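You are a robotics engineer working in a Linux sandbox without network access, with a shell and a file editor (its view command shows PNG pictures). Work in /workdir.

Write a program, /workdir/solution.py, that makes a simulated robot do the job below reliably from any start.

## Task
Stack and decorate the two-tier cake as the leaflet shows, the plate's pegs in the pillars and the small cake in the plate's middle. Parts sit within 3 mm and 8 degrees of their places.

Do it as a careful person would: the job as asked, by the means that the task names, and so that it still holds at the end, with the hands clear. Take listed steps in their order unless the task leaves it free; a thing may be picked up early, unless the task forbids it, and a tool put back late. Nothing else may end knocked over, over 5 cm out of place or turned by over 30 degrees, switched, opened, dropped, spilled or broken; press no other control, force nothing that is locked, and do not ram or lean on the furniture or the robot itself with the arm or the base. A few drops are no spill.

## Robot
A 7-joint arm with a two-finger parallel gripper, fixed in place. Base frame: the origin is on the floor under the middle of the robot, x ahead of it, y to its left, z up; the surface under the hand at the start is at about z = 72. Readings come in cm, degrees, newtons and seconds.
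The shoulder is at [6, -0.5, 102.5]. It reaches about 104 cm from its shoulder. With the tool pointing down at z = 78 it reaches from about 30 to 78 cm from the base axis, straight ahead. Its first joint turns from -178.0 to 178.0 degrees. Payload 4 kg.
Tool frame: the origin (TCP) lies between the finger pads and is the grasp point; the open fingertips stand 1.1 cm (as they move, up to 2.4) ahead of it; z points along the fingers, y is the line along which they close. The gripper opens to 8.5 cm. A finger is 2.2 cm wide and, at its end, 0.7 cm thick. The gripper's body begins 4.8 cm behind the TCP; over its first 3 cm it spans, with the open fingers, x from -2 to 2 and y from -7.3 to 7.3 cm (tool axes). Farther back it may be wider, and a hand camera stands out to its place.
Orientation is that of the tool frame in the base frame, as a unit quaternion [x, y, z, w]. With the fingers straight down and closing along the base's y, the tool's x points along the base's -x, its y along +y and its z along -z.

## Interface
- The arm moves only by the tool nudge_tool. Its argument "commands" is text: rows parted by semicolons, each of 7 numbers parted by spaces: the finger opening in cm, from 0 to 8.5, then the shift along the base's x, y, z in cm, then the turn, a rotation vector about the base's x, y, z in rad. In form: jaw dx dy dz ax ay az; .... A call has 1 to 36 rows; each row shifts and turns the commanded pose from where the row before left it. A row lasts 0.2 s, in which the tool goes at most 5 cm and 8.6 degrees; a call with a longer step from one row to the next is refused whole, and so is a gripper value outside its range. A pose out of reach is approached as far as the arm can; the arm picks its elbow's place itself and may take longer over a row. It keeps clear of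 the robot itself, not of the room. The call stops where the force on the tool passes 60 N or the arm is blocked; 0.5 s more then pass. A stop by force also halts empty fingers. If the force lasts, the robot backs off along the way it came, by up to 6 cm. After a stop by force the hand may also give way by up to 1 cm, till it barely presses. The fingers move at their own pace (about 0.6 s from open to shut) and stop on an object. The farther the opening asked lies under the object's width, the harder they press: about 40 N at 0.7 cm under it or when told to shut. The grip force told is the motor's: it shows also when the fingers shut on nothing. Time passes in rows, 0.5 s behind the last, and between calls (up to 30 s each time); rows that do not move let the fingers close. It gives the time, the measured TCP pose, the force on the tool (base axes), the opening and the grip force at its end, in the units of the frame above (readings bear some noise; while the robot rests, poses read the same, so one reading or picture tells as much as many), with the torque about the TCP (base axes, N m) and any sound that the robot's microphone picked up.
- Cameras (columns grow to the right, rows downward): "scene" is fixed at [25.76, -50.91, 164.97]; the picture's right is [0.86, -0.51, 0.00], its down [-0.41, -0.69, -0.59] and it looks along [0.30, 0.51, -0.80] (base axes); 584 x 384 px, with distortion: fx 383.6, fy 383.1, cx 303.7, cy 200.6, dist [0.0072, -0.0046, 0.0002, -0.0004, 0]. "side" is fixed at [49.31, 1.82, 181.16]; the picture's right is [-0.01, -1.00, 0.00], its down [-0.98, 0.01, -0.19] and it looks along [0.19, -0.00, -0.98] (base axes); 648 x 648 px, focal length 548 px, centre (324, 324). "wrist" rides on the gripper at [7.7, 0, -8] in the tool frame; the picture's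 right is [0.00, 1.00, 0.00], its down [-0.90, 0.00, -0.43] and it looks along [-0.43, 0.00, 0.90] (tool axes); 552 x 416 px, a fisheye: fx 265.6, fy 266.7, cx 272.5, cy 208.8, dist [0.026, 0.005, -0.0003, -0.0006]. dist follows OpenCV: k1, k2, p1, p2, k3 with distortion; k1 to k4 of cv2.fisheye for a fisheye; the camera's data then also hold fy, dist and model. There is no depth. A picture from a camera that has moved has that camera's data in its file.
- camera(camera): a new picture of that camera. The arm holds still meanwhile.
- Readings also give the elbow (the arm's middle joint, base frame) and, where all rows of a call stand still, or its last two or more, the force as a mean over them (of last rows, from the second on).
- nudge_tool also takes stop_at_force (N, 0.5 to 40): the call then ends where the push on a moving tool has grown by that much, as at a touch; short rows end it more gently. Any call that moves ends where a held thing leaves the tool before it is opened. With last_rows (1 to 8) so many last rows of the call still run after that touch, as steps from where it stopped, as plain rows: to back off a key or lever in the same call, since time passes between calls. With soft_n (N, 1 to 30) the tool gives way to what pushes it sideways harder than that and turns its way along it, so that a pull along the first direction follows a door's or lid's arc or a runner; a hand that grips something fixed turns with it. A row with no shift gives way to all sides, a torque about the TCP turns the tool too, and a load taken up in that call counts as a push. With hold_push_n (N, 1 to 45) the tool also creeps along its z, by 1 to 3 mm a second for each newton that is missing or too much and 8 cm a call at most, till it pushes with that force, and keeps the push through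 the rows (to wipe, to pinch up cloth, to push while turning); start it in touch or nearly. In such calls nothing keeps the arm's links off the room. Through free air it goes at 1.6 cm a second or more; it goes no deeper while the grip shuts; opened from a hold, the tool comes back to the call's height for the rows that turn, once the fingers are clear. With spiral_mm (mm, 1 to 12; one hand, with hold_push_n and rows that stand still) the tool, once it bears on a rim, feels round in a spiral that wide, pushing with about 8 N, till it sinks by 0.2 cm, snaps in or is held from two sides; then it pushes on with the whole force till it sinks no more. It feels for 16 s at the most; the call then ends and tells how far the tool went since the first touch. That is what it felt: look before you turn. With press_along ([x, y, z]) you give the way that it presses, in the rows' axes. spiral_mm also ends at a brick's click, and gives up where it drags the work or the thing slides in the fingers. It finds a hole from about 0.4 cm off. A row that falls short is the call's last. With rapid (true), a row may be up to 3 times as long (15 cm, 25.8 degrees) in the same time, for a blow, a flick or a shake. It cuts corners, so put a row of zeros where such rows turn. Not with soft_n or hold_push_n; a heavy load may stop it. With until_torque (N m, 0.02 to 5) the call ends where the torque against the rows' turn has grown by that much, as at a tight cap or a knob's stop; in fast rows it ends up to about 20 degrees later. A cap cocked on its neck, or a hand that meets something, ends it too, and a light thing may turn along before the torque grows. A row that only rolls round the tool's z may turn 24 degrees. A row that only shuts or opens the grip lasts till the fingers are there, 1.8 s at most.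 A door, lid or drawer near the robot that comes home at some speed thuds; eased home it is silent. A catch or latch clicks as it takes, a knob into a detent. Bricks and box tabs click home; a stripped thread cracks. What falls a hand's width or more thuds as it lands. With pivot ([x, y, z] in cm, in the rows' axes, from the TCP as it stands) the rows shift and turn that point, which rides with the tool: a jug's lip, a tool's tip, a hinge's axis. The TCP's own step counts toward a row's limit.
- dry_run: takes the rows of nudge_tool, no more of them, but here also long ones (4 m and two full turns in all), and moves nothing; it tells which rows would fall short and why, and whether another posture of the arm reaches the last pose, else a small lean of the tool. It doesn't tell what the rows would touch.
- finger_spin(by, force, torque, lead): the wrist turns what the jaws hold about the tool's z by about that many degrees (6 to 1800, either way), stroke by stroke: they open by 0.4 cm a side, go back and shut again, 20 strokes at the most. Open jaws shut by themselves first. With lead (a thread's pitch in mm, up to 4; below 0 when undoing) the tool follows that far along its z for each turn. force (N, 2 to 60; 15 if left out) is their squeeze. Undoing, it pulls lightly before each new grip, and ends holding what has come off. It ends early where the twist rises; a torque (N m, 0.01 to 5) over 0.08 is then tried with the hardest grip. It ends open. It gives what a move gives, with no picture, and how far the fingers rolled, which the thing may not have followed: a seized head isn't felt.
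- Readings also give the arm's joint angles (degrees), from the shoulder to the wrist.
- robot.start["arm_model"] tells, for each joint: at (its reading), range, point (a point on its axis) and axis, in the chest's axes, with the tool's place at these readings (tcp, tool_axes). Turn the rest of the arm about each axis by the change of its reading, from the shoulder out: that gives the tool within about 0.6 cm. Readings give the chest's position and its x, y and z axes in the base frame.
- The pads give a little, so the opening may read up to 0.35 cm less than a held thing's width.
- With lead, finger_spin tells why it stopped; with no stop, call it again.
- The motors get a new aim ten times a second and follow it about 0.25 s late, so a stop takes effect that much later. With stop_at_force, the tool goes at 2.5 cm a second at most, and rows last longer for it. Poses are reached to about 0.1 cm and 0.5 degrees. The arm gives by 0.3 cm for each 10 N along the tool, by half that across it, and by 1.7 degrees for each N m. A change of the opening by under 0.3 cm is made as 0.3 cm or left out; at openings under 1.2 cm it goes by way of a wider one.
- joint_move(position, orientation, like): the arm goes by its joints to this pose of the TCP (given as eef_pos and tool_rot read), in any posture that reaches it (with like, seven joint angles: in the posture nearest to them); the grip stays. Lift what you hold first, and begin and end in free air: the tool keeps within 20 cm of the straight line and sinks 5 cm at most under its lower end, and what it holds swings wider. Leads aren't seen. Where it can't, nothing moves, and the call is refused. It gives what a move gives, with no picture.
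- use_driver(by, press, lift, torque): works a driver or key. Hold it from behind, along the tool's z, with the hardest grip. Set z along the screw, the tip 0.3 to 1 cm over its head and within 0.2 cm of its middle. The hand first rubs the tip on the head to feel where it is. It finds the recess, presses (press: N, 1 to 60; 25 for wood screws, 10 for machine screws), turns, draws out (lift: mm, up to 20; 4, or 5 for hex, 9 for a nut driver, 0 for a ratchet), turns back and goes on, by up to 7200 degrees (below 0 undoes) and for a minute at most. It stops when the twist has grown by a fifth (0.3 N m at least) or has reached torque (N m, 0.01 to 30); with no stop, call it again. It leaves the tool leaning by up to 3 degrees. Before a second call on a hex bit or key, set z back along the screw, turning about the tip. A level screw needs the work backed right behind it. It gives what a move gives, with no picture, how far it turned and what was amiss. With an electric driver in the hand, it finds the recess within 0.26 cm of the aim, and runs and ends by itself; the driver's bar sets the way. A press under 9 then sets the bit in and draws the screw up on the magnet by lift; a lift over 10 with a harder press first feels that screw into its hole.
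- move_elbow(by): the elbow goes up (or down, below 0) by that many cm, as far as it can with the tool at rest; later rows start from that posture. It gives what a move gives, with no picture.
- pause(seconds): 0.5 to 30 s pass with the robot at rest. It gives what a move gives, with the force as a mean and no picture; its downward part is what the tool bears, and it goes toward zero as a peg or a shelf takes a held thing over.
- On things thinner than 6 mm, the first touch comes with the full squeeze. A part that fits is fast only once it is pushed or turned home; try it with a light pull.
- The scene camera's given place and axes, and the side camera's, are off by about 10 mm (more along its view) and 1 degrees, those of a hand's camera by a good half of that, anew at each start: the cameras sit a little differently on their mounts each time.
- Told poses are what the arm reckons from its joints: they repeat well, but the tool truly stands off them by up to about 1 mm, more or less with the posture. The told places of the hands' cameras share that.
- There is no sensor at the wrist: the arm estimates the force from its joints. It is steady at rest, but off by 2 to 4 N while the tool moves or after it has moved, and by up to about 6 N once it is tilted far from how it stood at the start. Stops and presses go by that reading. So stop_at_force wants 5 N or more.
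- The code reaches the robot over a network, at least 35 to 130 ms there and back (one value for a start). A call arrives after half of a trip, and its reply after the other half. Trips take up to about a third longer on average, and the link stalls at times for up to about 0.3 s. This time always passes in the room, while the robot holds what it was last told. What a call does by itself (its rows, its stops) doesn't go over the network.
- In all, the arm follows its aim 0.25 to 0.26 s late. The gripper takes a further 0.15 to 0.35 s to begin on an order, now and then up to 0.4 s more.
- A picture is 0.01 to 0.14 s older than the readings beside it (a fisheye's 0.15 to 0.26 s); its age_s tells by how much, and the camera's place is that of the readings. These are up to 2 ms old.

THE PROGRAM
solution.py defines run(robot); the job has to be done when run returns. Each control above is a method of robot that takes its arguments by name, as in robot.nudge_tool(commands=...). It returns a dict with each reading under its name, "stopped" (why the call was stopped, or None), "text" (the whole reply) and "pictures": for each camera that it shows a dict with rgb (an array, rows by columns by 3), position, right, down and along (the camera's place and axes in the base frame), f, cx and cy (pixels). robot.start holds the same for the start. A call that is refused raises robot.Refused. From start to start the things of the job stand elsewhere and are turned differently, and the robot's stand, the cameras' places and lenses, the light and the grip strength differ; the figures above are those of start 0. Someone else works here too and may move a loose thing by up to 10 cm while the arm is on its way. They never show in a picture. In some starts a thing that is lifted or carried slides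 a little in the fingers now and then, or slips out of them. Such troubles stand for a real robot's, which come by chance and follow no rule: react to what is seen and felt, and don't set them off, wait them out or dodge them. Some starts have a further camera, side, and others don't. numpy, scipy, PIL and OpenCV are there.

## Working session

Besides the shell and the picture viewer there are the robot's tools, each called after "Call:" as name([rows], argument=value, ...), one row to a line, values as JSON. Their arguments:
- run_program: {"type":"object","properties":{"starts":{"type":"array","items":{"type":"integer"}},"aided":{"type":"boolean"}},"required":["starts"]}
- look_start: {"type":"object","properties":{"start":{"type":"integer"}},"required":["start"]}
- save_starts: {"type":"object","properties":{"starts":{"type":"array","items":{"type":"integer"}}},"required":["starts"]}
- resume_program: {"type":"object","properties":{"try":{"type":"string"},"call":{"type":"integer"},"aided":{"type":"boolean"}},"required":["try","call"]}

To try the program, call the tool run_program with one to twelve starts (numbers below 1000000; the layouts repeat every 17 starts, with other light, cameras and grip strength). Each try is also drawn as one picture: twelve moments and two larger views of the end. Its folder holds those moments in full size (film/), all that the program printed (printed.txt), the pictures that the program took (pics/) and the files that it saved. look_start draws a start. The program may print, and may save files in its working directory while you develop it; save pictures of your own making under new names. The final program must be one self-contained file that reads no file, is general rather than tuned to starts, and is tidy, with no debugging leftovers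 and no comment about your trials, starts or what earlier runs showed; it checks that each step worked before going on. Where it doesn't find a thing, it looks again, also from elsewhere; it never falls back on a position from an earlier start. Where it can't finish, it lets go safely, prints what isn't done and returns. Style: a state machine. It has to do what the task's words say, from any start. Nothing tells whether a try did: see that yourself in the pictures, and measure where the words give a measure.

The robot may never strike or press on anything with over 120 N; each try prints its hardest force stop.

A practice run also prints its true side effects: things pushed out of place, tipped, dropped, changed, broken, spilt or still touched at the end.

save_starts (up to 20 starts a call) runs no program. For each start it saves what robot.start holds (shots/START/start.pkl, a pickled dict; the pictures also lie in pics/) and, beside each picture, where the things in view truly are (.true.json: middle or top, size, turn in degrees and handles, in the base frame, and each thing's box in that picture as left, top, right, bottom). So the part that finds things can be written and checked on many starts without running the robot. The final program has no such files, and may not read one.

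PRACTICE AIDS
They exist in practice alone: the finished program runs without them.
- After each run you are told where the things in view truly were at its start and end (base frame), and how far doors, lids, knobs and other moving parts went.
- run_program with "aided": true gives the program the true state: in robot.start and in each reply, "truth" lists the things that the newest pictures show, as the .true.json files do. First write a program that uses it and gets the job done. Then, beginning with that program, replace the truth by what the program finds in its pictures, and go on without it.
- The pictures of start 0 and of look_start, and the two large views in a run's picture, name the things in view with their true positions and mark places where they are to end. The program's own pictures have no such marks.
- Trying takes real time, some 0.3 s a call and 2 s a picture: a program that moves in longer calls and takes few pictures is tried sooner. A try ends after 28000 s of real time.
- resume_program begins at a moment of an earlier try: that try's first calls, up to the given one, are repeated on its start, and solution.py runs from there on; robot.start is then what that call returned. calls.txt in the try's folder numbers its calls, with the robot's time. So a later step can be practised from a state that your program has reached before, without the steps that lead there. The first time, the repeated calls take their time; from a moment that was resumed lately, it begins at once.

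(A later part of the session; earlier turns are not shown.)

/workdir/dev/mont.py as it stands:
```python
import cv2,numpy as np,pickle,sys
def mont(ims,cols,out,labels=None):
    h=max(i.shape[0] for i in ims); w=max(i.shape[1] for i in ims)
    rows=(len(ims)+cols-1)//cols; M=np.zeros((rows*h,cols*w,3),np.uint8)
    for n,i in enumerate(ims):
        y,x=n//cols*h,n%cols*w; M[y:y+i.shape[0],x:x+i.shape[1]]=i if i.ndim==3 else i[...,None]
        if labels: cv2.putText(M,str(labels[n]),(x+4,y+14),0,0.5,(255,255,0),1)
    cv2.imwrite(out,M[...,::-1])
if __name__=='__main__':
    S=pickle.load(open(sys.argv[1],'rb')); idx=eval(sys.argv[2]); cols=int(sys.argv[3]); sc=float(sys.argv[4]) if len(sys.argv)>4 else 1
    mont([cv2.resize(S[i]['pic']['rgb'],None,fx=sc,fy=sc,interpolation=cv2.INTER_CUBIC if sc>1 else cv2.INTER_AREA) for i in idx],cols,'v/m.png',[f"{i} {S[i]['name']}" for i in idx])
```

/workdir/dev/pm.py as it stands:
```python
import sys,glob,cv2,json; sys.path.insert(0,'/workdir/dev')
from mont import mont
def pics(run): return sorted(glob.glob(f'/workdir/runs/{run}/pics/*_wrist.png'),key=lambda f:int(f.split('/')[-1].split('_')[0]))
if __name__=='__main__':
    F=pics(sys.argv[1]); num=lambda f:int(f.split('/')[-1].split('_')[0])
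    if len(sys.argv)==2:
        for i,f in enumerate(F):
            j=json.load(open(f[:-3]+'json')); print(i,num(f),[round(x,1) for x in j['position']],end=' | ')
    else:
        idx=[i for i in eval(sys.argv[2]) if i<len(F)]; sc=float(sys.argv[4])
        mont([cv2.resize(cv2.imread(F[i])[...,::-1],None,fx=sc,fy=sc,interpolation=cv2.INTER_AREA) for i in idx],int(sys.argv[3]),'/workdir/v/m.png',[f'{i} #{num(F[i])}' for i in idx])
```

View /workdir/v/ends.png

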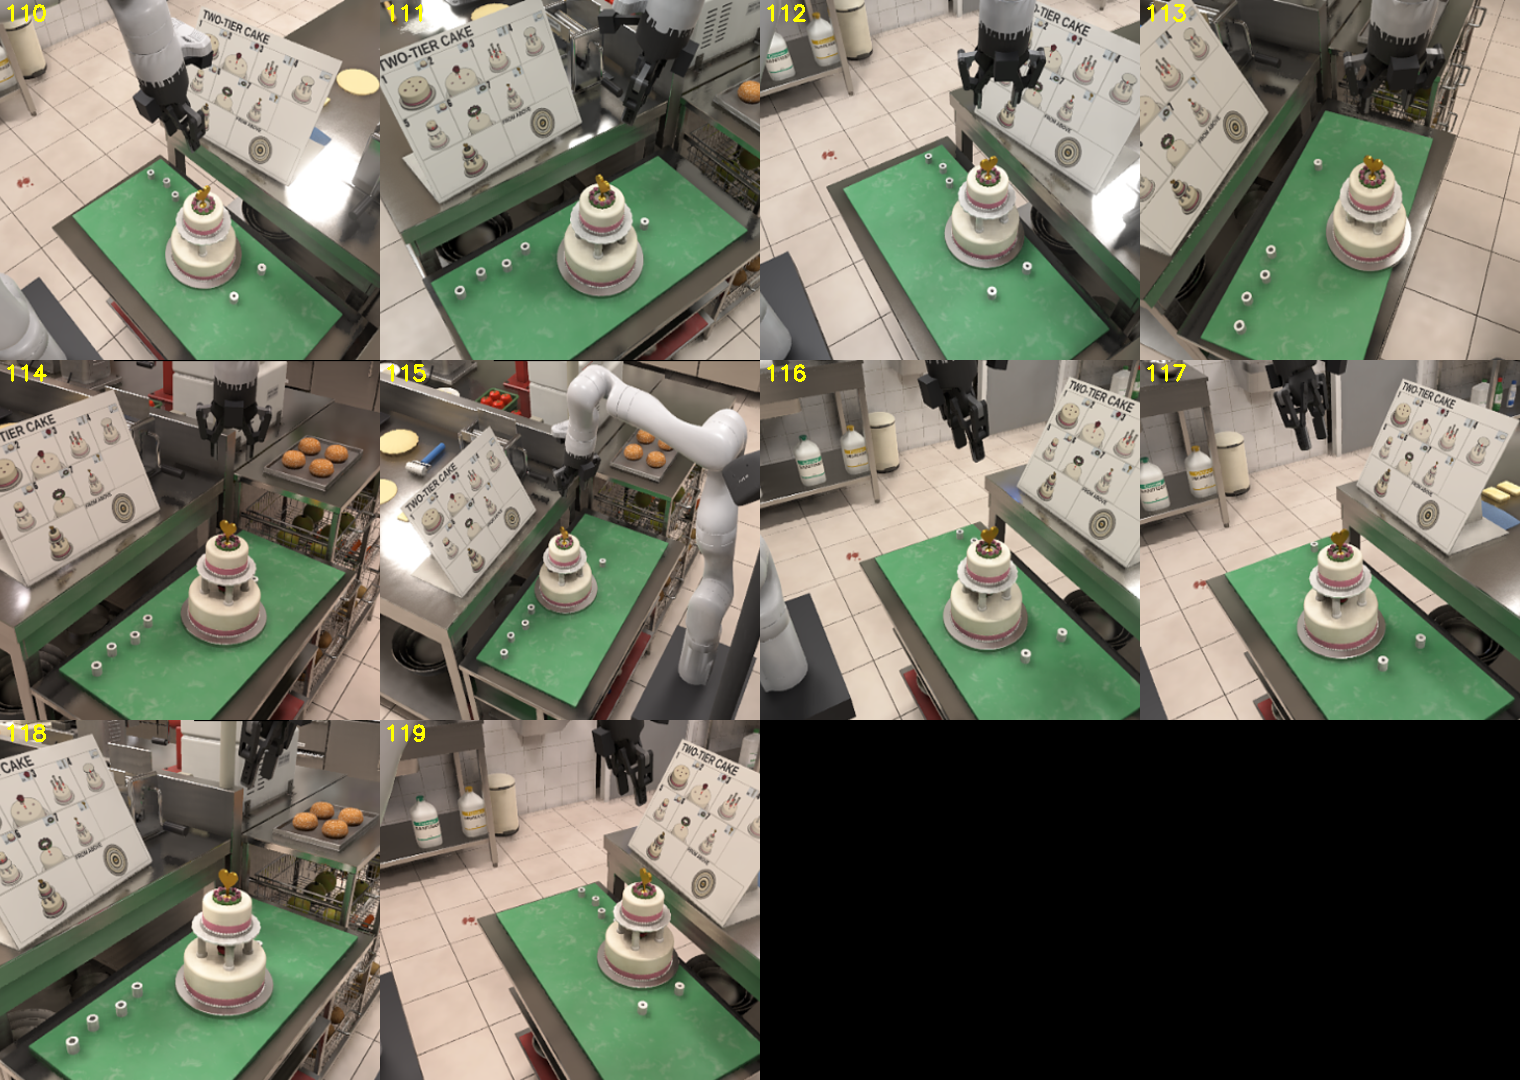

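Call:
run_program(starts=[120,121,122,123,124,125,126])

```text
start 120: the program ran to its end; ended at 1443 s after 1016 calls; force stops 0; side effects: none; picture: runs/058_start120/film.png
truly, at the start (base frame, cm): large iced cake middle [51.5, -5.3, 76.8], turned -92.0 degrees; cake pillar middle [59.1, 10.1, 74.1], turned 160.0 degrees; cake pillar middle [60.4, 19.4, 74.1], turned -151.0 degrees; cake pillar middle [56.8, 26.9, 74.1], turned 176.0 degrees; cake pillar middle [54.4, -21.0, 74.1], turned -43.0 degrees; sugar rose middle [45.2, -21.1, 75.3], turned 22.0 degrees; separator plate middle [43.4, 15.4, 73.7], turned -165.0 degrees; small iced cake middle [39.9, -37.9, 75.6], turned 95.0 degrees; sugar wreath middle [58.4, -35.8, 73.6], turned -177.0 degrees; heart topper middle [59.9, -23.0, 73.7], turned 75.0 degrees; green prep board middle [53.0, -5.3, 73.6], turned -92.0 degrees; pasta roller crank middle [85.3, -29.5, 92.8], turned to -0.0 degrees (shut 0.0, open 360.0); sugared doughnut middle [52.8, -61.9, 88.8]
truly, at the end (base frame, cm): large iced cake middle [51.7, -5.0, 76.8], turned -92.0 degrees; cake pillar middle [55.0, -8.5, 82.7], turned 112.0 degrees; cake pillar middle [48.2, -8.3, 82.7], turned 100.0 degrees; cake pillar middle [55.1, -1.7, 82.7], turned 27.0 degrees; cake pillar middle [48.4, -1.5, 82.7], turned 13.0 degrees; sugar rose middle [51.7, -5.0, 81.0], turned 46.0 degrees; separator plate middle [51.7, -5.0, 86.4], turned 179.0 degrees; small iced cake middle [51.8, -5.1, 89.8], turned 91.0 degrees; sugar wreath middle [51.8, -5.2, 93.1], turned 148.0 degrees; heart topper middle [51.7, -5.2, 94.2], turned -1.0 degrees; green prep board middle [53.2, -5.0, 73.6], turned -91.0 degrees
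truly, parts that move: pasta roller crank turns from 0 (shut) to 360 (open) degrees: -0 at the start, -0 to -0 on the way, -0 at the end; pasta roller front roll turns from 0 (shut) to 360 (open) degrees: 0 at the start, 0 to 0 on the way, 0 at the end; pasta roller back roll turns from 0 (shut) to 360 (open) degrees: -0 at the start, -0 to -0 on the way, -0 at the end; cooking apple basket slides from 0 (shut) to 250 (open) mm: 0 at the start, 0 to 0 on the way, 0 at the end
Setback: the pillar has slid in the fingers.
Setback: the plate has slid in the fingers.
Setback: the plate has slid in the fingers.
Setback: the small cake has slipped out.
Setback: the wreath has slid in the fingers.
Setback: the wreath has slid in the fingers.
The cake is stacked and decorated.

start 121: the program ran to its end; ended at 1256 s after 853 calls; force stops 0; side effects: none; picture: runs/058_start121/film.png
truly, at the start (base frame, cm): large iced cake middle [45.3, 1.2, 76.8], turned -89.0 degrees; cake pillar middle [52.5, 29.5, 74.1], turned -90.0 degrees; cake pillar middle [51.0, 18.2, 74.1], turned -61.0 degrees; cake pillar middle [55.2, 14.4, 74.1], turned -158.0 degrees; cake pillar middle [48.8, 14.3, 74.1], turned 121.0 degrees; sugar rose middle [31.4, 8.6, 75.3], turned 9.0 degrees; separator plate middle [35.2, 26.9, 73.7], turned 101.0 degrees; small iced cake middle [45.7, -26.5, 75.6], turned -171.0 degrees; sugar wreath middle [57.7, -26.4, 73.6], turned 110.0 degrees; heart topper middle [51.4, -12.9, 73.7], turned 56.0 degrees; green prep board middle [46.8, 1.2, 73.6], turned -89.0 degrees; pasta roller crank middle [80.3, -24.5, 92.8], turned to -0.0 degrees (shut 0.0, open 360.0); sugared doughnut middle [47.8, -56.9, 88.8]; sugared doughnut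 middle [57.0, -57.1, 88.8]
truly, at the end (base frame, cm): large iced cake middle [45.4, 1.5, 76.8], turned -89.0 degrees; cake pillar middle [48.7, 5.0, 82.7], turned 22.0 degrees; cake pillar middle [41.9, 4.9, 82.7], turned -21.0 degrees; cake pillar middle [42.1, -1.9, 82.7], turned 113.0 degrees; cake pillar middle [48.9, -1.8, 82.7], turned 114.0 degrees; sugar rose middle [45.4, 1.5, 81.0], turned -10.0 degrees; separator plate middle [45.5, 1.5, 86.4], turned 91.0 degrees; small iced cake middle [45.4, 1.5, 89.8], turned -150.0 degrees; sugar wreath middle [45.4, 1.5, 93.1], turned 109.0 degrees; heart topper middle [45.4, 1.5, 94.2], turned 0.0 degrees; green prep board middle [46.9, 1.6, 73.6], turned -89.0 degrees
truly, parts that move: pasta roller crank turns from 0 (shut) to 360 (open) degrees: -0 at the start, -0 to -0 on the way, -0 at the end; pasta roller back roll turns from 0 (shut) to 360 (open) degrees: -0 at the start, -0 to -0 on the way, -0 at the end; pasta roller front roll turns from 0 (shut) to 360 (open) degrees: 0 at the start, 0 to 0 on the way, 0 at the end; cooking apple basket slides from 0 (shut) to 250 (open) mm: 0 at the start, 0 to 0 on the way, 0 at the end
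Setback: the small cake has slipped out.
The cake is stacked and decorated.

start 122: the program ran to its end; ended at 1480 s after 1043 calls; force stops 0; side effects: none; picture: runs/058_start122/film.png
truly, at the start (base frame, cm): large iced cake middle [52.5, -7.5, 76.8], turned -90.0 degrees; cake pillar middle [54.0, 8.6, 74.1], turned 124.0 degrees; cake pillar middle [48.1, 26.2, 74.1], turned -73.0 degrees; cake pillar middle [59.2, 17.5, 74.1], turned 61.0 degrees; cake pillar middle [54.7, 23.9, 74.1], turned -147.0 degrees; sugar rose middle [59.6, -42.9, 75.3], turned -32.0 degrees; separator plate middle [41.3, 14.0, 73.7], turned -81.0 degrees; small iced cake middle [43.9, -30.3, 75.6], turned -41.0 degrees; sugar wreath middle [63.6, -30.2, 73.6], turned -69.0 degrees; heart topper middle [55.4, -24.4, 73.7], turned -14.0 degrees; green prep board middle [54.0, -7.5, 73.6], turned -90.0 degrees; two-tier cake leaflet middle [89.3, 2.0, 100.6], turned -91.0 degrees
truly, at the end (base frame, cm): large iced cake middle [52.9, -7.2, 76.8], turned -90.0 degrees; cake pillar middle [56.3, -10.6, 82.7], turned 157.0 degrees; cake pillar middle [49.5, -3.8, 82.7], turned 8.0 degrees; cake pillar middle [49.5, -10.6, 82.7], turned 9.0 degrees; cake pillar middle [56.3, -3.7, 82.7], turned 24.0 degrees; sugar rose middle [52.8, -7.2, 81.0], turned -11.0 degrees; separator plate middle [52.9, -7.2, 86.4], turned -89.0 degrees; small iced cake middle [52.9, -7.2, 89.8], turned -35.0 degrees; sugar wreath middle [52.9, -7.3, 93.1], turned -109.0 degrees; heart topper middle [52.9, -7.2, 94.2], turned 1.0 degrees; green prep board middle [54.4, -7.1, 73.6], turned -90.0 degrees
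truly, parts that move: pasta roller crank turns from 0 (shut) to 360 (open) degrees: -0 at the start, -0 to -0 on the way, -0 at the end; cooking apple basket slides from 0 (shut) to 250 (open) mm: 0 at the start, 0 to 0 on the way, 0 at the end; pasta roller front roll turns from 0 (shut) to 360 (open) degrees: 0 at the start, 0 to 0 on the way, 0 at the end; pasta roller back roll turns from 0 (shut) to 360 (open) degrees: -0 at the start, -0 to -0 on the way, -0 at the end
Setback: the rose does not go in.
Setback: the fingers missed the plate.
Setback: the plate has slipped out.
Setback: the plate has slipped out.
The cake is stacked and decorated.

start 123: the program ran to its end; ended at 1298 s after 874 calls; force stops 0; side effects: none; picture: runs/058_start123/film.png
truly, at the start (base frame, cm): large iced cake middle [64.9, 2.2, 76.8], turned 95.0 degrees; cake pillar middle [64.6, 15.9, 74.1], turned 74.0 degrees; cake pillar middle [67.9, 21.6, 74.1], turned -25.0 degrees; cake pillar middle [71.6, 21.5, 77.2], turned -89.0 degrees; cake pillar middle [47.2, 0.9, 74.1], turned 178.0 degrees; sugar rose middle [52.0, -12.4, 75.3], turned -89.0 degrees; separator plate middle [54.7, 31.0, 73.7], turned 114.0 degrees; small iced cake middle [52.6, -24.1, 75.6], turned 60.0 degrees; sugar wreath middle [70.8, -32.1, 73.6], turned 119.0 degrees; heart topper middle [68.9, -13.0, 73.7], turned 39.0 degrees; sugared doughnut middle [62.8, -56.9, 88.8]
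truly, at the end (base frame, cm): large iced cake middle [65.1, 2.3, 76.8], turned 95.0 degrees; cake pillar middle [61.4, 5.4, 82.7], turned 89.0 degrees; cake pillar middle [61.9, -1.4, 82.7], turned 108.0 degrees; cake pillar middle [68.2, 5.9, 82.7], turned -118.0 degrees; cake pillar middle [68.7, -0.9, 82.7], turned 159.0 degrees; sugar rose middle [65.0, 2.2, 81.0], turned -46.0 degrees; separator plate middle [65.1, 2.2, 86.4], turned 94.0 degrees; small iced cake middle [65.2, 2.1, 89.8], turned 49.0 degrees; sugar wreath middle [65.0, 2.1, 93.1], turned 143.0 degrees; heart topper middle [65.2, 2.1, 94.2], turned 6.0 degrees; two-tier cake leaflet middle [98.0, 13.4, 100.6], turned -88.0 degrees; green prep board middle [62.5, 1.9, 73.6], turned -89.0 degrees
truly, parts that move: pasta roller crank turns from 0 (shut) to 360 (open) degrees: -0 at the start, -0 to -0 on the way, -0 at the end; pasta roller front roll turns from 0 (shut) to 360 (open) degrees: 0 at the start, 0 to 0 on the way, 0 at the end; pasta roller back roll turns from 0 (shut) to 360 (open) degrees: -0 at the start, -0 to -0 on the way, -0 at the end; cooking apple basket slides from 0 (shut) to 250 (open) mm: 0 at the start, 0 to 0 on the way, 0 at the end
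Setback: the pillar has slid in the fingers.
The cake is stacked and decorated.

start 124: the program ran to its end; ended at 1117 s after 755 calls; force stops 0; side effects: none; picture: runs/058_start124/film.png
truly, at the start (base frame, cm): large iced cake middle [59.2, -6.0, 76.8], turned 175.0 degrees; cake pillar middle [76.7, -9.0, 74.1], turned -99.0 degrees; cake pillar middle [74.1, 25.0, 74.1], turned 15.0 degrees; cake pillar middle [78.1, -2.4, 74.1], turned -122.0 degrees; cake pillar middle [62.9, -17.4, 74.1], turned 128.0 degrees; sugar rose middle [68.9, -37.2, 75.3], turned 10.0 degrees; separator plate middle [57.4, 16.3, 73.7], turned -136.0 degrees; small iced cake middle [55.4, -32.7, 75.6], turned -154.0 degrees; sugar wreath middle [76.3, -36.3, 73.6], turned -56.0 degrees; heart topper middle [75.1, -23.0, 73.7], turned -115.0 degrees
truly, at the end (base frame, cm): large iced cake middle [59.2, -6.0, 76.8], turned 175.0 degrees; cake pillar middle [55.6, -9.1, 82.7], turned 7.0 degrees; cake pillar middle [63.0, -3.0, 82.7], turned 45.0 degrees; cake pillar middle [62.3, -9.7, 82.7], turned 99.0 degrees; cake pillar middle [56.2, -2.3, 82.7], turned -147.0 degrees; sugar rose middle [59.2, -6.0, 81.0], turned 114.0 degrees; separator plate middle [63.4, 15.6, 73.7], turned -113.0 degrees; small iced cake middle [55.5, -32.7, 75.6], turned -154.0 degrees; sugar wreath middle [76.3, -36.3, 73.6], turned -56.0 degrees; heart topper middle [75.1, -23.0, 73.7], turned -115.0 degrees; green prep board middle [67.7, -6.6, 73.6], turned -93.0 degrees
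truly, parts that move: pasta roller crank turns from 0 (shut) to 360 (open) degrees: -0 at the start, -0 to -0 on the way, -0 at the end; cooking apple basket slides from 0 (shut) to 250 (open) mm: 0 at the start, 0 to 0 on the way, 0 at the end
Setback: the pillar does not go in.
Setback: the pillar has slid in the fingers.
Setback: the separator plate is not where it was.
Setback: the plate has slipped out.
Setback: the plate and its pegs are not seen between the fingers.
Setback: the plate and its pegs are not seen between the fingers.
Setback: the plate cannot be laid down.
Setback: the plate cannot be laid down.
Setback: the plate cannot be laid down.
Setback: the plate cannot be laid down.
Setback: the plate cannot be laid down.
Setback: the plate cannot be laid down.
Not done: separator plate, small cake, wreath, heart.

start 125: the program ran to its end; ended at 1221 s after 819 calls; force stops 0; side effects: none; picture: runs/058_start125/film.png
truly, at the start (base frame, cm): large iced cake middle [46.6, -14.3, 76.8], turned -90.0 degrees; cake pillar middle [54.8, 18.7, 74.1], turned 115.0 degrees; cake pillar middle [59.0, 14.6, 74.1], turned -73.0 degrees; cake pillar middle [54.7, 3.5, 74.1], turned -25.0 degrees; cake pillar middle [55.4, -0.9, 74.1], turned -57.0 degrees; sugar rose middle [47.7, -29.3, 75.5], turned -90.0 degrees; separator plate middle [42.9, 10.3, 73.7], turned -170.0 degrees; small iced cake middle [41.3, -43.4, 75.6], turned -104.0 degrees; sugar wreath middle [55.5, -32.1, 73.6], turned 90.0 degrees; heart topper middle [41.2, -32.8, 73.7], turned 141.0 degrees; green prep board middle [48.1, -14.3, 73.6], turned -90.0 degrees
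truly, at the end (base frame, cm): large iced cake middle [46.7, -14.1, 76.8], turned -89.0 degrees; cake pillar middle [43.2, -10.8, 82.7], turned 37.0 degrees; cake pillar middle [43.3, -17.6, 82.7], turned -8.0 degrees; cake pillar middle [50.1, -17.5, 82.7], turned 158.0 degrees; cake pillar middle [50.0, -10.7, 82.7], turned 54.0 degrees; sugar rose middle [46.7, -14.2, 81.0], turned -50.0 degrees; separator plate middle [46.6, -14.2, 86.4], turned -179.0 degrees; small iced cake middle [46.5, -14.2, 89.8], turned -108.0 degrees; sugar wreath middle [46.5, -14.3, 93.1], turned 88.0 degrees; heart topper middle [46.5, -14.2, 94.2], turned 0.0 degrees; green prep board middle [48.2, -14.1, 73.6], turned -89.0 degrees
truly, parts that move: pasta roller crank turns from 0 (shut) to 360 (open) degrees: -0 at the start, -0 to -0 on the way, -0 at the end; pasta roller front roll turns from 0 (shut) to 360 (open) degrees: 0 at the start, 0 to 0 on the way, 0 at the end; pasta roller back roll turns from 0 (shut) to 360 (open) degrees: -0 at the start, -0 to -0 on the way, -0 at the end; cooking apple basket slides from 0 (shut) to 250 (open) mm: 0 at the start, 0 to 0 on the way, 0 at the end
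The cake is stacked and decorated.

start 126: the program ran to its end; ended at 1236 s after 866 calls; force stops 0; side effects: none; picture: runs/058_start126/film.png
truly, at the start (base frame, cm): large iced cake middle [59.8, 1.4, 76.8], turned -91.0 degrees; cake pillar middle [67.8, 22.7, 74.1], turned 5.0 degrees; cake pillar middle [63.5, 26.4, 74.1], turned -2.0 degrees; cake pillar middle [62.7, 33.8, 74.1], turned -55.0 degrees; cake pillar middle [69.3, 30.8, 74.1], turned 55.0 degrees; sugar rose middle [55.7, -34.4, 75.3], turned 80.0 degrees; separator plate middle [49.4, 26.7, 73.7], turned -75.0 degrees; small iced cake middle [52.9, -16.6, 75.6], turned 3.0 degrees; sugar wreath middle [70.0, -29.3, 73.6], turned 87.0 degrees; heart topper middle [66.6, -14.4, 73.7], turned 37.0 degrees; green prep board middle [61.3, 1.4, 73.6], turned -91.0 degrees
truly, at the end (base frame, cm): large iced cake middle [60.4, 1.7, 76.8], turned -90.0 degrees; cake pillar middle [57.1, 5.0, 82.7], turned 157.0 degrees; cake pillar middle [63.9, 5.0, 82.7], turned 48.0 degrees; cake pillar middle [63.9, -1.8, 82.7], turned 107.0 degrees; cake pillar middle [57.1, -1.8, 82.7], turned 158.0 degrees; sugar rose middle [60.4, 1.6, 81.0], turned 79.0 degrees; separator plate middle [60.4, 1.7, 86.4], turned -90.0 degrees; small iced cake middle [60.5, 1.8, 89.8], turned -3.0 degrees; sugar wreath middle [60.4, 1.9, 93.1], turned 116.0 degrees; heart topper middle [60.4, 1.8, 94.2], turned 180.0 degrees; green prep board middle [62.0, 1.7, 73.6], turned -90.0 degrees
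truly, parts that move: pasta roller crank turns from 0 (shut) to 360 (open) degrees: -0 at the start, -0 to -0 on the way, -0 at the end; cooking apple basket slides from 0 (shut) to 250 (open) mm: 0 at the start, 0 to 0 on the way, 0 at the end; pasta roller front roll turns from 0 (shut) to 360 (open) degrees: 0 at the start, 0 to 0 on the way, 0 at the end; pasta roller back roll turns from 0 (shut) to 360 (open) degrees: -0 at the start, -0 to -0 on the way, -0 at the end
The cake is stacked and decorated.
```

```bash
cd /workdir; python3 dev/pm.py 057_start115 "range(16,28)" 4 0.6; cp v/m.png v/rose115.png
```

```text
(no output)
```

View /workdir/v/rose115.png

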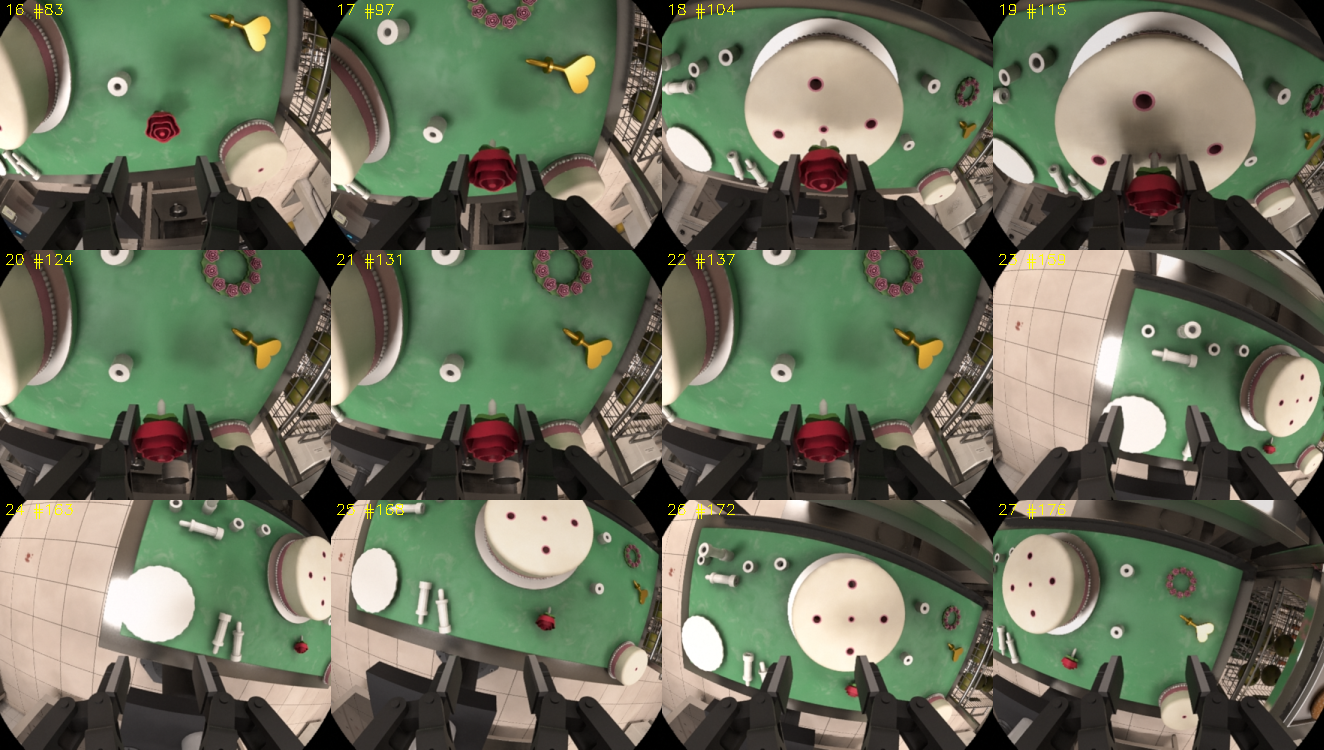

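```bash
cd /workdir; cat src/74_plate.py; python3 dev/pm.py 058_start124 | tr '|' '\n' | tail -42 | tr '\n' '|'
```

```text
class PlateTongs(Handler):
    """Handles the plate: one finger goes under its rim and one over it."""
    ATTEMPTS = 2
    OPENING, THICKNESS = 1.4, 0.5
    RADIUS, REACH = 6.8, 6.05       # from the plate's middle to its rim, and to the fingertips that hold it
    # The steps of a pick: over the rim, beside it, low, under it, and three of lifting. Each tells how far the
    # lower fingertip is past the rim, how far above its working height, and the tool's pitch.
    FROM_BOARD = ((-3, 6, 32), (-1.2, 1.5, 32), (-1.2, 0, 32), (1.6, 0, 32),
                  (1.6, 2, 24), (1.6, 5, 15), (1.6, 10, 0))
    FROM_PILLARS = ((-5, 2, 0), (-1.2, 1.5, 0), (-1.2, -0.2, 0), (0.75, -0.2, 0),
                    (0.75, 1, 0), (0.75, 2, 0), (0.75, 4, 0))

    def __init__(self, arm, scene, eyes):
        super().__init__(arm, scene, eyes)
        self.way_back = None    # the poses by which the plate was lifted off the board, from the last to the first
        self.lifted = None      # the level tool pose in which its last pick ended
        self.yaw = None         # how it was turned when it was last laid down; its pegs don't show on the board

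    @staticmethod
    def _lies_low(plate):
        return plate.pose.p[2] < BOARD_TOP + 3

    def _track(self, plate, azimuth, roll):
        way, steps = heading(azimuth), self.FROM_BOARD if self._lies_low(plate) else self.FROM_PILLARS
        rim = plate.pose(PEG * UP) - self.RADIUS * way
        rim[2] += (plate.pose.z @ way) * self.RADIUS - 0.24
        rim[2] = max(rim[2], self.scene.floor_under(rim + 1.2 * way) + 0.76)
        lower_tip = np.array([0, 0, fingertip(self.OPENING)])
        return [Pose(rim + past * way + over * UP + self.OPENING / 2 * heading(azimuth, pitch - 90),
                     axes(heading(azimuth, pitch), roll * heading(azimuth + 90))) * Pose(-lower_tip)
                for past, over, pitch in steps]

    def _nominal_hold(self, lifted, yaw):
        """The hold of a plate that is turned so, with the tool level."""
        middle = lifted([0, 0, fingertip(self.THICKNESS) + self.REACH])
        return lifted.inverse() * upright(middle - (PEG + self.THICKNESS / 2) * UP, yaw)

    def _seat_costs(self, part, hold):
        """The tracks (hover, seat, retreat) that put the plate on the pillars, and their costs."""
        tools = [seat * hold.inverse() for seat in self.scene.seats(PLATE)]
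        tracks = [[tool.moved(3 * UP), tool, tool.moved(-4 * unit(level(tool.z))), tool.moved(-8 * unit(level(tool.z)))]
                  for tool in tools]
        return tracks, self.arm.rate(tracks, self.scene.solids(part), hand_balls(self.THICKNESS), 0.22, 0.8)

    def _prospect(self, part, track):
        """The mean cost of going on from a pick to the pillars, for the turns that the plate may have, and that way."""
        yaws = [self.yaw] if self.yaw is not None else azimuth_of(track[-1].z) + np.array([-22, 0, 22])
        prospects, ways = [], []
        for yaw in yaws:
            ends, costs = self._seat_costs(part, self._nominal_hold(track[-1], yaw))
            whole = [track + level_way(track[-1], end[0], 0, long_way, 7) + end for end in ends for long_way in (0, 1)]
            costs = self.arm.strain(whole, self.scene.solids())[0] + np.repeat(costs, 2)
            prospects.append(min(8, costs.min()))
            ways.append(whole[costs.argmin()] if costs.min() < 8 else track)
        return np.mean(prospects), ways[np.argmin(prospects)]

    def _pushing_cost(self, part, azimuth):
        """The fingers shove the plate a little; if something stops it, it gets too deep between them."""
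        if not self._lies_low(part):
            return 0.0
        scene, pushed = self.scene, [part.pose.moved(far * heading(azimuth)) for far in (0, 0.7, 1.4)]
        room = hand_clearance(scene.things(part), pushed, PLATE.balls(Pose()))
        edge = overhang(scene.board, pushed[-1].p) - max(overhang(scene.board, part.pose.p), -5.5)
        return 3 * (room[1:] < min(room[0], 0.2)).sum() + np.clip(edge, 0, 1)

    def take(self, part, to_place):
        arm, scene = self.arm, self.scene
        views = self.eyes.locate(part)
        ways = list(itertools.product(range(0, 360, 10), (1, -1)))
        tracks = [self._track(part, *way) for way in ways]
        costs = arm.rate(tracks, scene.things(part), hand_balls(self.OPENING), 0.3, 1.5)
        for index in np.flatnonzero(np.isfinite(costs)):
            costs[index] += self._pushing_cost(part, ways[index][0]) + 2 * self._repeats(tracks[index][0], 4)
            prospect, tracks[index] = self._prospect(part, tracks[index])
            costs[index] += prospect
        arm.set_jaw(self.OPENING)
        way = ways[arm.travel_to_best(tracks, costs, scene.solids())]
        self._confirm_still_there(part, views)
        over, near, low, deep, *lifts = self._track(part, *way)
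        self.tried.append(over)
        self.yaw, self.lifted = None, lifts[-1]
        if self._lies_low(part):
            self.way_back = lifts[::-1] + [deep]
        tip = (0, 0, fingertip(self.OPENING))
        arm.line(near, 8)
        arm.lower(low, tip, (0.8, 0.3, 0), 0.8)
        arm.line(arm.aim.moved(deep.p - low.p), 1.5)
        arm.set_jaw(0)
        if not self.holds():
            arm.set_jaw(self.OPENING)
            arm.line(low, 3)
            raise Setback('the fingers missed the plate')
        self._holding(part, self._nominal_hold(self.lifted, 0))
        arm.way_out = self.lifted
        for pose, speed in zip(lifts, (2, 2.5, 4)):
            arm.line(pose, speed)

    def _fit_discs(self, view, holds, least):
        """The poses of the plate near these holds that the outline of its disc confirms, the likeliest first."""
        leeway = np.array([0.3, 0.15, 0.05, 3, 0.001, 3])
        fits = [fit(DISC, view.tool * hold, [view], leeway, view.tool.R, (9, 6, 4, 2.5)) for hold in holds]
        merits = np.array([shares[0] - 0.015 * number for number, (_, shares) in enumerate(fits)])
        return [fits[number][0] for number in np.argsort(-merits) if fits[number][1][0] > least]

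    def _tipped(self, hold, angle):
        """A hold with the plate's far side lifted by an angle, as it is when the pads have less of its rim."""
        side = np.sign(hold.z[1])
        return hold.turned(spin(EX, -side * angle), fingertip(self.THICKNESS) * UP).moved(0.033 * max(angle, 0) * UP)

    @staticmethod
    def _fit_pegs(view, discs):
        """One of the discs, turned so that its pegs cover what shows beside it against the board; None if in doubt."""
        covered = np.max([silhouette(view, DISC, disc) for disc in discs], axis=0)
        evidence = (1 - cv2.dilate(covered, np.ones((3, 3), np.uint8))) * view.open * (1 - 2 * view.shading(is_green))
        turns = np.tile(np.arange(90), len(discs))
        poses = [disc * yawed(turn) for disc in discs for turn in range(90)]
        scores = np.array([(silhouette(view, PLATE, pose) * evidence).sum() for pose in poses])
        best = scores.argmax()
        if scores[best] < max(scores[np.abs(wrap(turns - turns[best], 90)) > 8].max(), 0) + 35:
            return None
        return fit(PLATE, poses[best], [view], np.array([0.3, 0.2, 0.1, 3, 3, 2]), view.tool.R, (4, 3, 2.5))[0]

    def measure(self):
        """Let the plate hang over the bare board, where its pegs show, and fit it there."""
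        arm, scene = self.arm, self.scene
        azimuth = azimuth_of(np.cross(arm.pose.x, UP) * np.sign(arm.pose.y[2]))
        tools = [Pose(R=axes(heading(azimuth + turn, pitch), spin(UP, turn) @ arm.pose.x))
                 for turn in (0, 40, -40, 80, -80) for pitch in (70, 50)]
        poses, costs = self.eyes.show_over_board(tools, self.hold(circle(5, 0, 8)), (11, 14))
        tracks = [[pose] for pose in poses]
        costs = costs + arm.rate(tracks, scene.solids(), arm.balls(), 1.5, 3)
        if arm.glide_to_best(tracks, costs, scene.solids()) is None:
            raise Setback('the plate cannot be shown to the camera')
        view = self.eyes.look()
        if not arm.grips():
            raise Setback('the plate has slipped out')
        level_hold = self._nominal_hold(self.lifted, 0)
        level_hold = level_hold.moved((self.hold.p - level_hold.p)[0] * EX)
        discs = self._fit_discs(view, [self._tipped(level_hold, angle) for angle in (0, 3, -3, 6, -6, 9)], 0.88)
        pose = self._fit_pegs(view, discs) if discs else None
        if pose is None:
            raise Setback('the plate and its pegs are not seen between the fingers')
        self._holding(scene.held, view.tool.inverse() * pose)

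    def put(self):
        arm, scene, eyes, part = self.arm, self.scene, self.eyes, self.scene.held
        index = arm.glide_to_best(*self._seat_costs(part, self.hold), scene.solids())
        if index is None:
            return False
        view = eyes.look()
        if self._tower_has_moved(view):
            return False
        discs = self._fit_discs(view, [self.hold], 0.45)
        if not discs or abs((arm.pose.inverse() * discs[0])(UP)[0] - self.hold(UP)[0]) > 0.22:
            raise Setback('the plate has slid in the fingers')
        seat = scene.seats(PLATE)[index]
        tool = seat * self.hold.inverse()
        arm.way_out = tool.moved(3 * UP)
        arm.line(tool.moved(2.2 * UP), 3)
        left = arm.lower(tool, self.hold.p, (1.7, 1.2, 0.6, 0.05))
        discs = self._fit_discs(eyes.look(), [self._tipped(self.hold, angle) for angle in (0, 6, -6, 12, -12)], 0.45)
        if left > 0.3 or not discs or discs[0].p[2] > seat.p[2] + 0.75:
            raise Setback('the pegs do not go into the pillars')
        part.pose, part.placed, self.resting = seat, True, True
        return True

    def park(self):
        """Lay the plate back where it was taken from the board."""
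        arm, part = self.arm, self.scene.held
        back = [pose * yawed(0 if pose.y[2] * self.lifted.y[2] > 0 else 180) for pose in self.way_back]
        if arm.glide_to_best([back], [0.0], self.scene.solids()) is None:
            raise Setback('the plate cannot be laid down')
        hanging = arm.pose * self.hold
        self.yaw = azimuth_of(hanging.x)
        for pose, speed in zip(back[1:], (4, 2.5, 2)):
            arm.line(pose, speed)
        part.pose, self.resting = upright(level(hanging.p) + BOARD_TOP * UP, self.yaw), True

    def let_go(self):
        arm = self.arm
        away = -unit(level(arm.pose.z))
        arm.way_out = arm.pose.moved(8 * away + UP)
        arm.set_jaw(self.OPENING)
        self.forget()
        arm.rest()
        arm.line(arm.pose.moved(2.5 * away), 2.5)
        arm.line(arm.way_out, 8)
 64 450 [61.5, -1.3, 103.1] | 65 454 [76.5, -2.0, 103.0] | 66 458 [75.4, -26.9, 103.0] | 67 463 [60.4, -26.2, 103.0] | 68 469 [69.7, 22.6, 94.3] | 69 473 [71.1, 9.9, 91.4] | 70 481 [59.4, 39.1, 86.0] | 71 508 [64.1, 36.0, 97.7] | 72 535 [72.1, 13.3, 103.1] | 73 539 [57.3, 14.0, 103.0] | 74 543 [56.0, -11.0, 103.0] | 75 547 [71.0, -11.6, 103.0] | 76 551 [69.9, -36.6, 103.0] | 77 555 [54.9, -36.0, 102.9] | 78 562 [71.4, 18.9, 94.4] | 79 566 [66.2, 7.0, 91.4] | 80 574 [54.3, 34.6, 86.0] | 81 602 [64.4, 34.0, 97.5] | 82 608 [74.9, 18.2, 103.0] | 83 612 [59.9, 18.8, 103.0] | 84 616 [58.7, -6.2, 103.1] | 85 620 [73.8, -6.8, 103.0] | 86 624 [72.6, -31.8, 103.0] | 87 629 [57.6, -31.1, 102.9] | 88 635 [71.6, 19.0, 94.3] | 89 639 [66.3, 7.2, 91.3] | 90 647 [47.1, 14.5, 86.0] | 91 674 [49.3, 6.6, 97.5] | 92 689 [49.4, 6.5, 97.5] | 93 718 [77.5, 23.1, 103.0] | 94 722 [62.6, 23.8, 103.0] | 95 726 [61.6, -1.2, 102.9] | 96 730 [76.4, -2.0, 103.0] | 97 734 [75.4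, -26.9, 103.0] | 98 738 [60.4, -26.3, 103.0] | 99 744 [72.0, 21.4, 94.4] | 100 749 [73.7, 8.6, 91.3] | 101 757 [48.3, 23.2, 86.0] | 102 783 [59.0, 24.8, 100.0] | 103 799 [59.0, 24.9, 100.0] | 104 809 [59.3, -5.9, 116.7] | 
```

View /workdir/runs/058_start124/film.png

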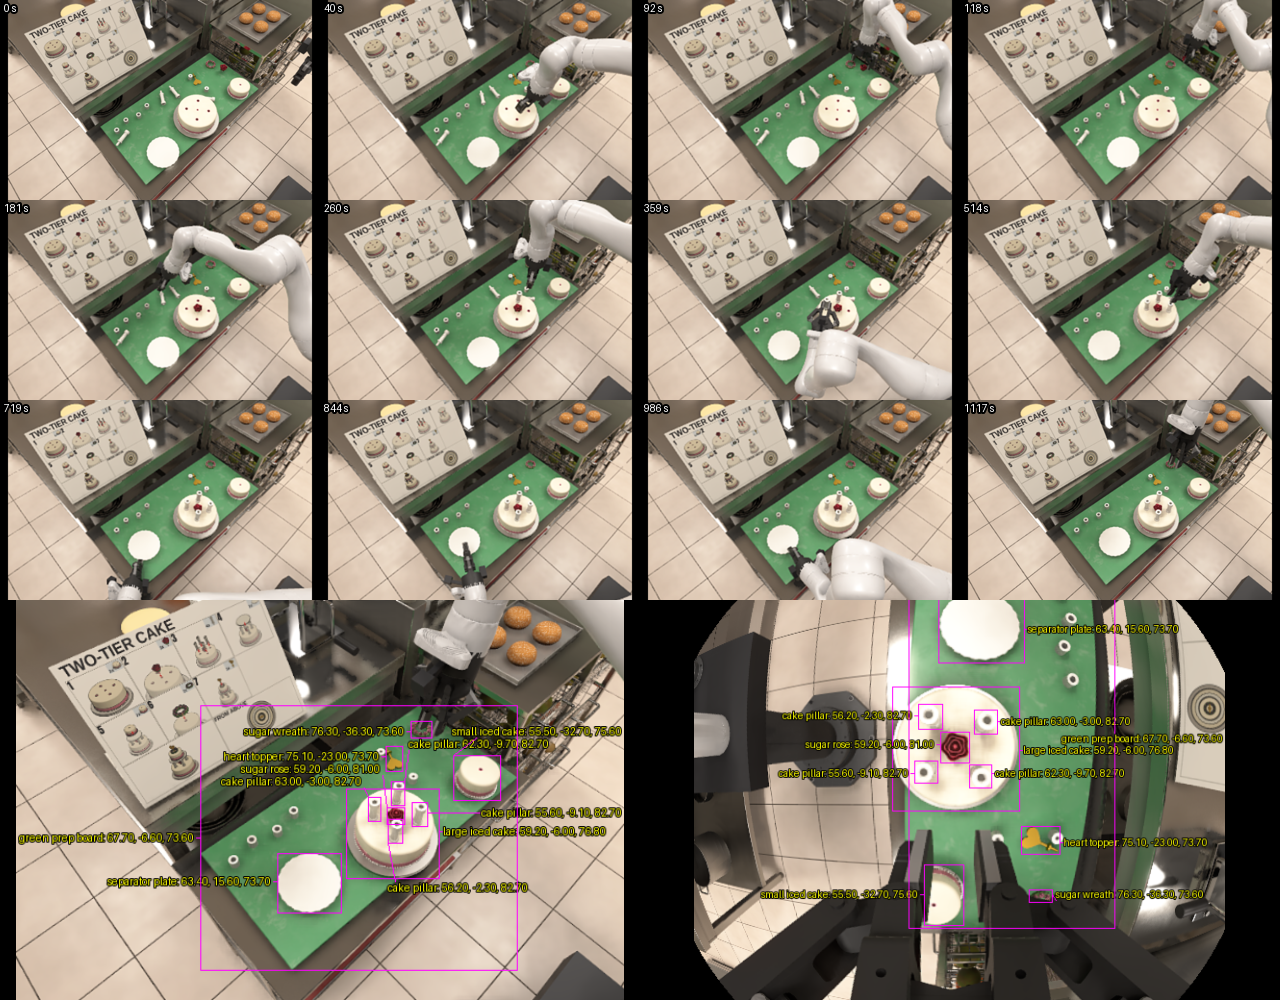

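```bash
cd /workdir; python3 dev/pm.py 058_start124 "[70,71,80,81,90,91,92,101,102,103]" 4 0.75; sed -n '445,760p' runs/058_start124/calls.txt | awk '{printf "%s:%s:%s ", $1,$2,substr($4,1,3)}' | cut -c1-5200
```

```text
445:732.6:nud 446:733.7:nud 447:734.5:nud 448:735.3:nud 449:736.1:nud 450:736.9:nud 451:737.7:nud 452:738.5:nud 453:739.5:nud 454:740.3:nud 455:741.1:nud 456:742.1:nud 457:742.9:nud 458:743.7:nud 459:744.8:pau 460:744.9:cam 461:745.9:nud 462:746.8:nud 463:747.8:nud 464:748.6:nud 465:750.2:nud 466:751.0:nud 467:751.8:nud 468:752.6:nud 469:753.4:nud 470:754.2:nud 471:756.0:nud 472:757.0:nud 473:758.8:nud 474:760.6:nud 475:762.2:nud 476:763.5:nud 477:764.6:pau 478:766.2:nud 479:767.6:nud 480:769.4:joi 481:771.4:joi 482:773.5:joi 483:774.7:joi 484:775.5:nud 485:776.6:pau 486:776.7:cam 487:778.9:joi 488:779.7:nud 489:780.8:pau 490:780.9:cam 491:783.8:joi 492:784.6:nud 493:785.7:pau 494:785.8:cam 495:788.0:joi 496:788.8:nud 497:789.9:pau 498:790.0:cam 499:792.1:joi 500:792.9:nud 501:794.0:pau 502:794.1:cam 503:796.4:joi 504:797.2:nud 505:798.3:pau 506:798.4:cam 507:801.9:joi 508:805.5:joi 509:807.1:joi 510:807.9:nud 511:809.0:pau 512:809.1:cam 513:813.4:joi 514:814.2:nud 515:815.3:pau 516:815.4:cam 517:817.0:nud 518:818.0:joi 519:821.3:joi 520:824.6:joi 521:826.0:joi 522:826.8:nud 523:827.9:pau 524:828.0:cam 525:829.5:nud 526:831.1:nud 527:832.5:nud 528:833.5:nud 529:836.1:nud 530:837.4:nud 531:838.5:pau 532:840.1:nud 533:841.9:nud 534:843.4:nud 535:844.4:nud 536:846.4:nud 537:847.4:nud 538:848.2:nud 539:849.0:nud 540:850.0:nud 541:850.9:nud 542:851.7:nud 543:852.6:nud 544:853.6:nud 545:854.4:nud 546:855.2:nud 547:856.8:nud 548:857.6:nud 549:858.4:nud 550:859.5:pau 551:859.6:cam 552:860.5:nud 553:861.5:pau 554:865.0:joi 555:865.9:nud 556:867.0:pau 557:867.0:cam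 558:869.3:joi 559:870.1:nud 560:871.2:pau 561:871.4:cam 562:874.3:joi 563:875.1:nud 564:876.2:pau 565:876.3:cam 566:878.7:joi 567:879.5:nud 568:880.6:pau 569:880.7:cam 570:883.6:joi 571:884.4:nud 572:885.5:pau 573:885.6:cam 574:888.7:joi 575:889.5:nud 576:890.6:pau 577:890.7:cam 578:893.8:joi 579:897.6:joi 580:899.4:joi 581:900.2:nud 582:901.4:pau 583:901.5:cam 584:905.7:joi 585:906.5:nud 586:907.6:pau 587:907.7:cam 588:910.7:nud 589:911.8:joi 590:915.6:joi 591:919.4:joi 592:921.0:joi 593:921.8:nud 594:922.9:pau 595:923.0:cam 596:924.6:nud 597:926.2:nud 598:927.6:nud 599:928.6:nud 600:931.2:nud 601:932.5:nud 602:933.5:pau 603:935.2:nud 604:937.0:nud 605:938.8:nud 606:940.7:nud 607:941.7:nud 608:942.5:nud 609:943.4:nud 610:944.2:nud 611:945.0:nud 612:945.8:nud 613:946.6:nud 614:947.4:nud 615:948.4:nud 616:949.2:nud 617:950.3:nud 618:951.1:nud 619:951.9:nud 620:953.1:pau 621:953.2:cam 622:954.0:nud 623:955.1:pau 624:956.8:nud 625:957.6:nud 626:958.5:nud 627:959.3:nud 628:960.1:nud 629:960.9:nud 630:961.7:nud 631:962.5:nud 632:963.3:nud 633:964.1:nud 634:964.9:nud 635:966.0:pau 636:966.1:cam 637:967.0:nud 638:968.1:pau 639:969.3:nud 640:970.1:nud 641:970.9:nud 642:971.7:nud 643:972.5:nud 644:973.3:nud 645:974.1:nud 646:975.0:nud 647:975.9:nud 648:976.7:nud 649:977.8:nud 650:978.8:nud 651:980.6:nud 652:982.4:nud 653:984.0:nud 654:985.4:nud 655:986.5:pau 656:988.1:nud 657:989.5:nud 658:992.5:joi 659:996.3:joi 660:1000.2:joi 661:1001.3:joi 662:1002.3:nud 663:1003.4:pau 664:1003.5:cam 665:1005.9:joi 666:1006.7:nud 667:1007.8:pau 668:1007.9:cam 669:1010.6:joi 670:1011.4:nud 671:1012.5:pau 672:1012.6:cam 673:1014.9:joi 674:1015.8:nud 675:1016.9:pau 676:1017.0:cam 677:1018.9:joi 678:1019.7:nud 679:1020.8:pau 680:1020.9:cam 681:1023.5:joi 682:1024.3:nud 683:1025.4:pau 684:1025.5:cam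 685:1028.6:joi 686:1031.7:joi 687:1033.3:joi 688:1034.1:nud 689:1035.2:pau 690:1035.3:cam 691:1040.2:joi 692:1041.0:nud 693:1042.1:pau 694:1042.2:cam 695:1043.7:nud 696:1044.8:joi 697:1049.1:joi 698:1053.5:joi 699:1055.1:joi 700:1055.9:nud 701:1057.0:pau 702:1057.1:cam 703:1058.6:nud 704:1060.2:nud 705:1061.6:nud 706:1062.8:nud 707:1065.4:nud 708:1066.6:nud 709:1067.7:pau 710:1069.3:nud 711:1071.3:nud 712:1073.1:nud 713:1075.4:nud 714:1076.4:nud 715:1077.3:nud 716:1078.2:nud 717:1079.1:nud 718:1080.2:nud 719:1081.0:nud 720:1081.9:nud 721:1082.8:nud 722:1083.7:nud 723:1084.5:nud 724:1085.4:nud 725:1086.2:nud 726:1087.0:nud 727:1088.1:pau 728:1088.2:cam 729:1089.2:nud 730:1090.3:pau 731:1092.2:nud 732:1093.0:nud 733:1093.8:nud 734:1094.6:nud 735:1095.5:nud 736:1096.3:nud 737:1097.1:nud 738:1097.9:nud 739:1098.7:nud 740:1099.5:nud 741:1100.3:nud 742:1101.4:pau 743:1101.5:cam 744:1102.5:nud 745:1103.6:pau 746:1104.8:pau 747:1106.0:pau 748:1109.3:nud 749:1110.5:nud 750:1114.7:joi 751:1115.5:nud 752:1116.6:pau 753:1116.7:cam 
```

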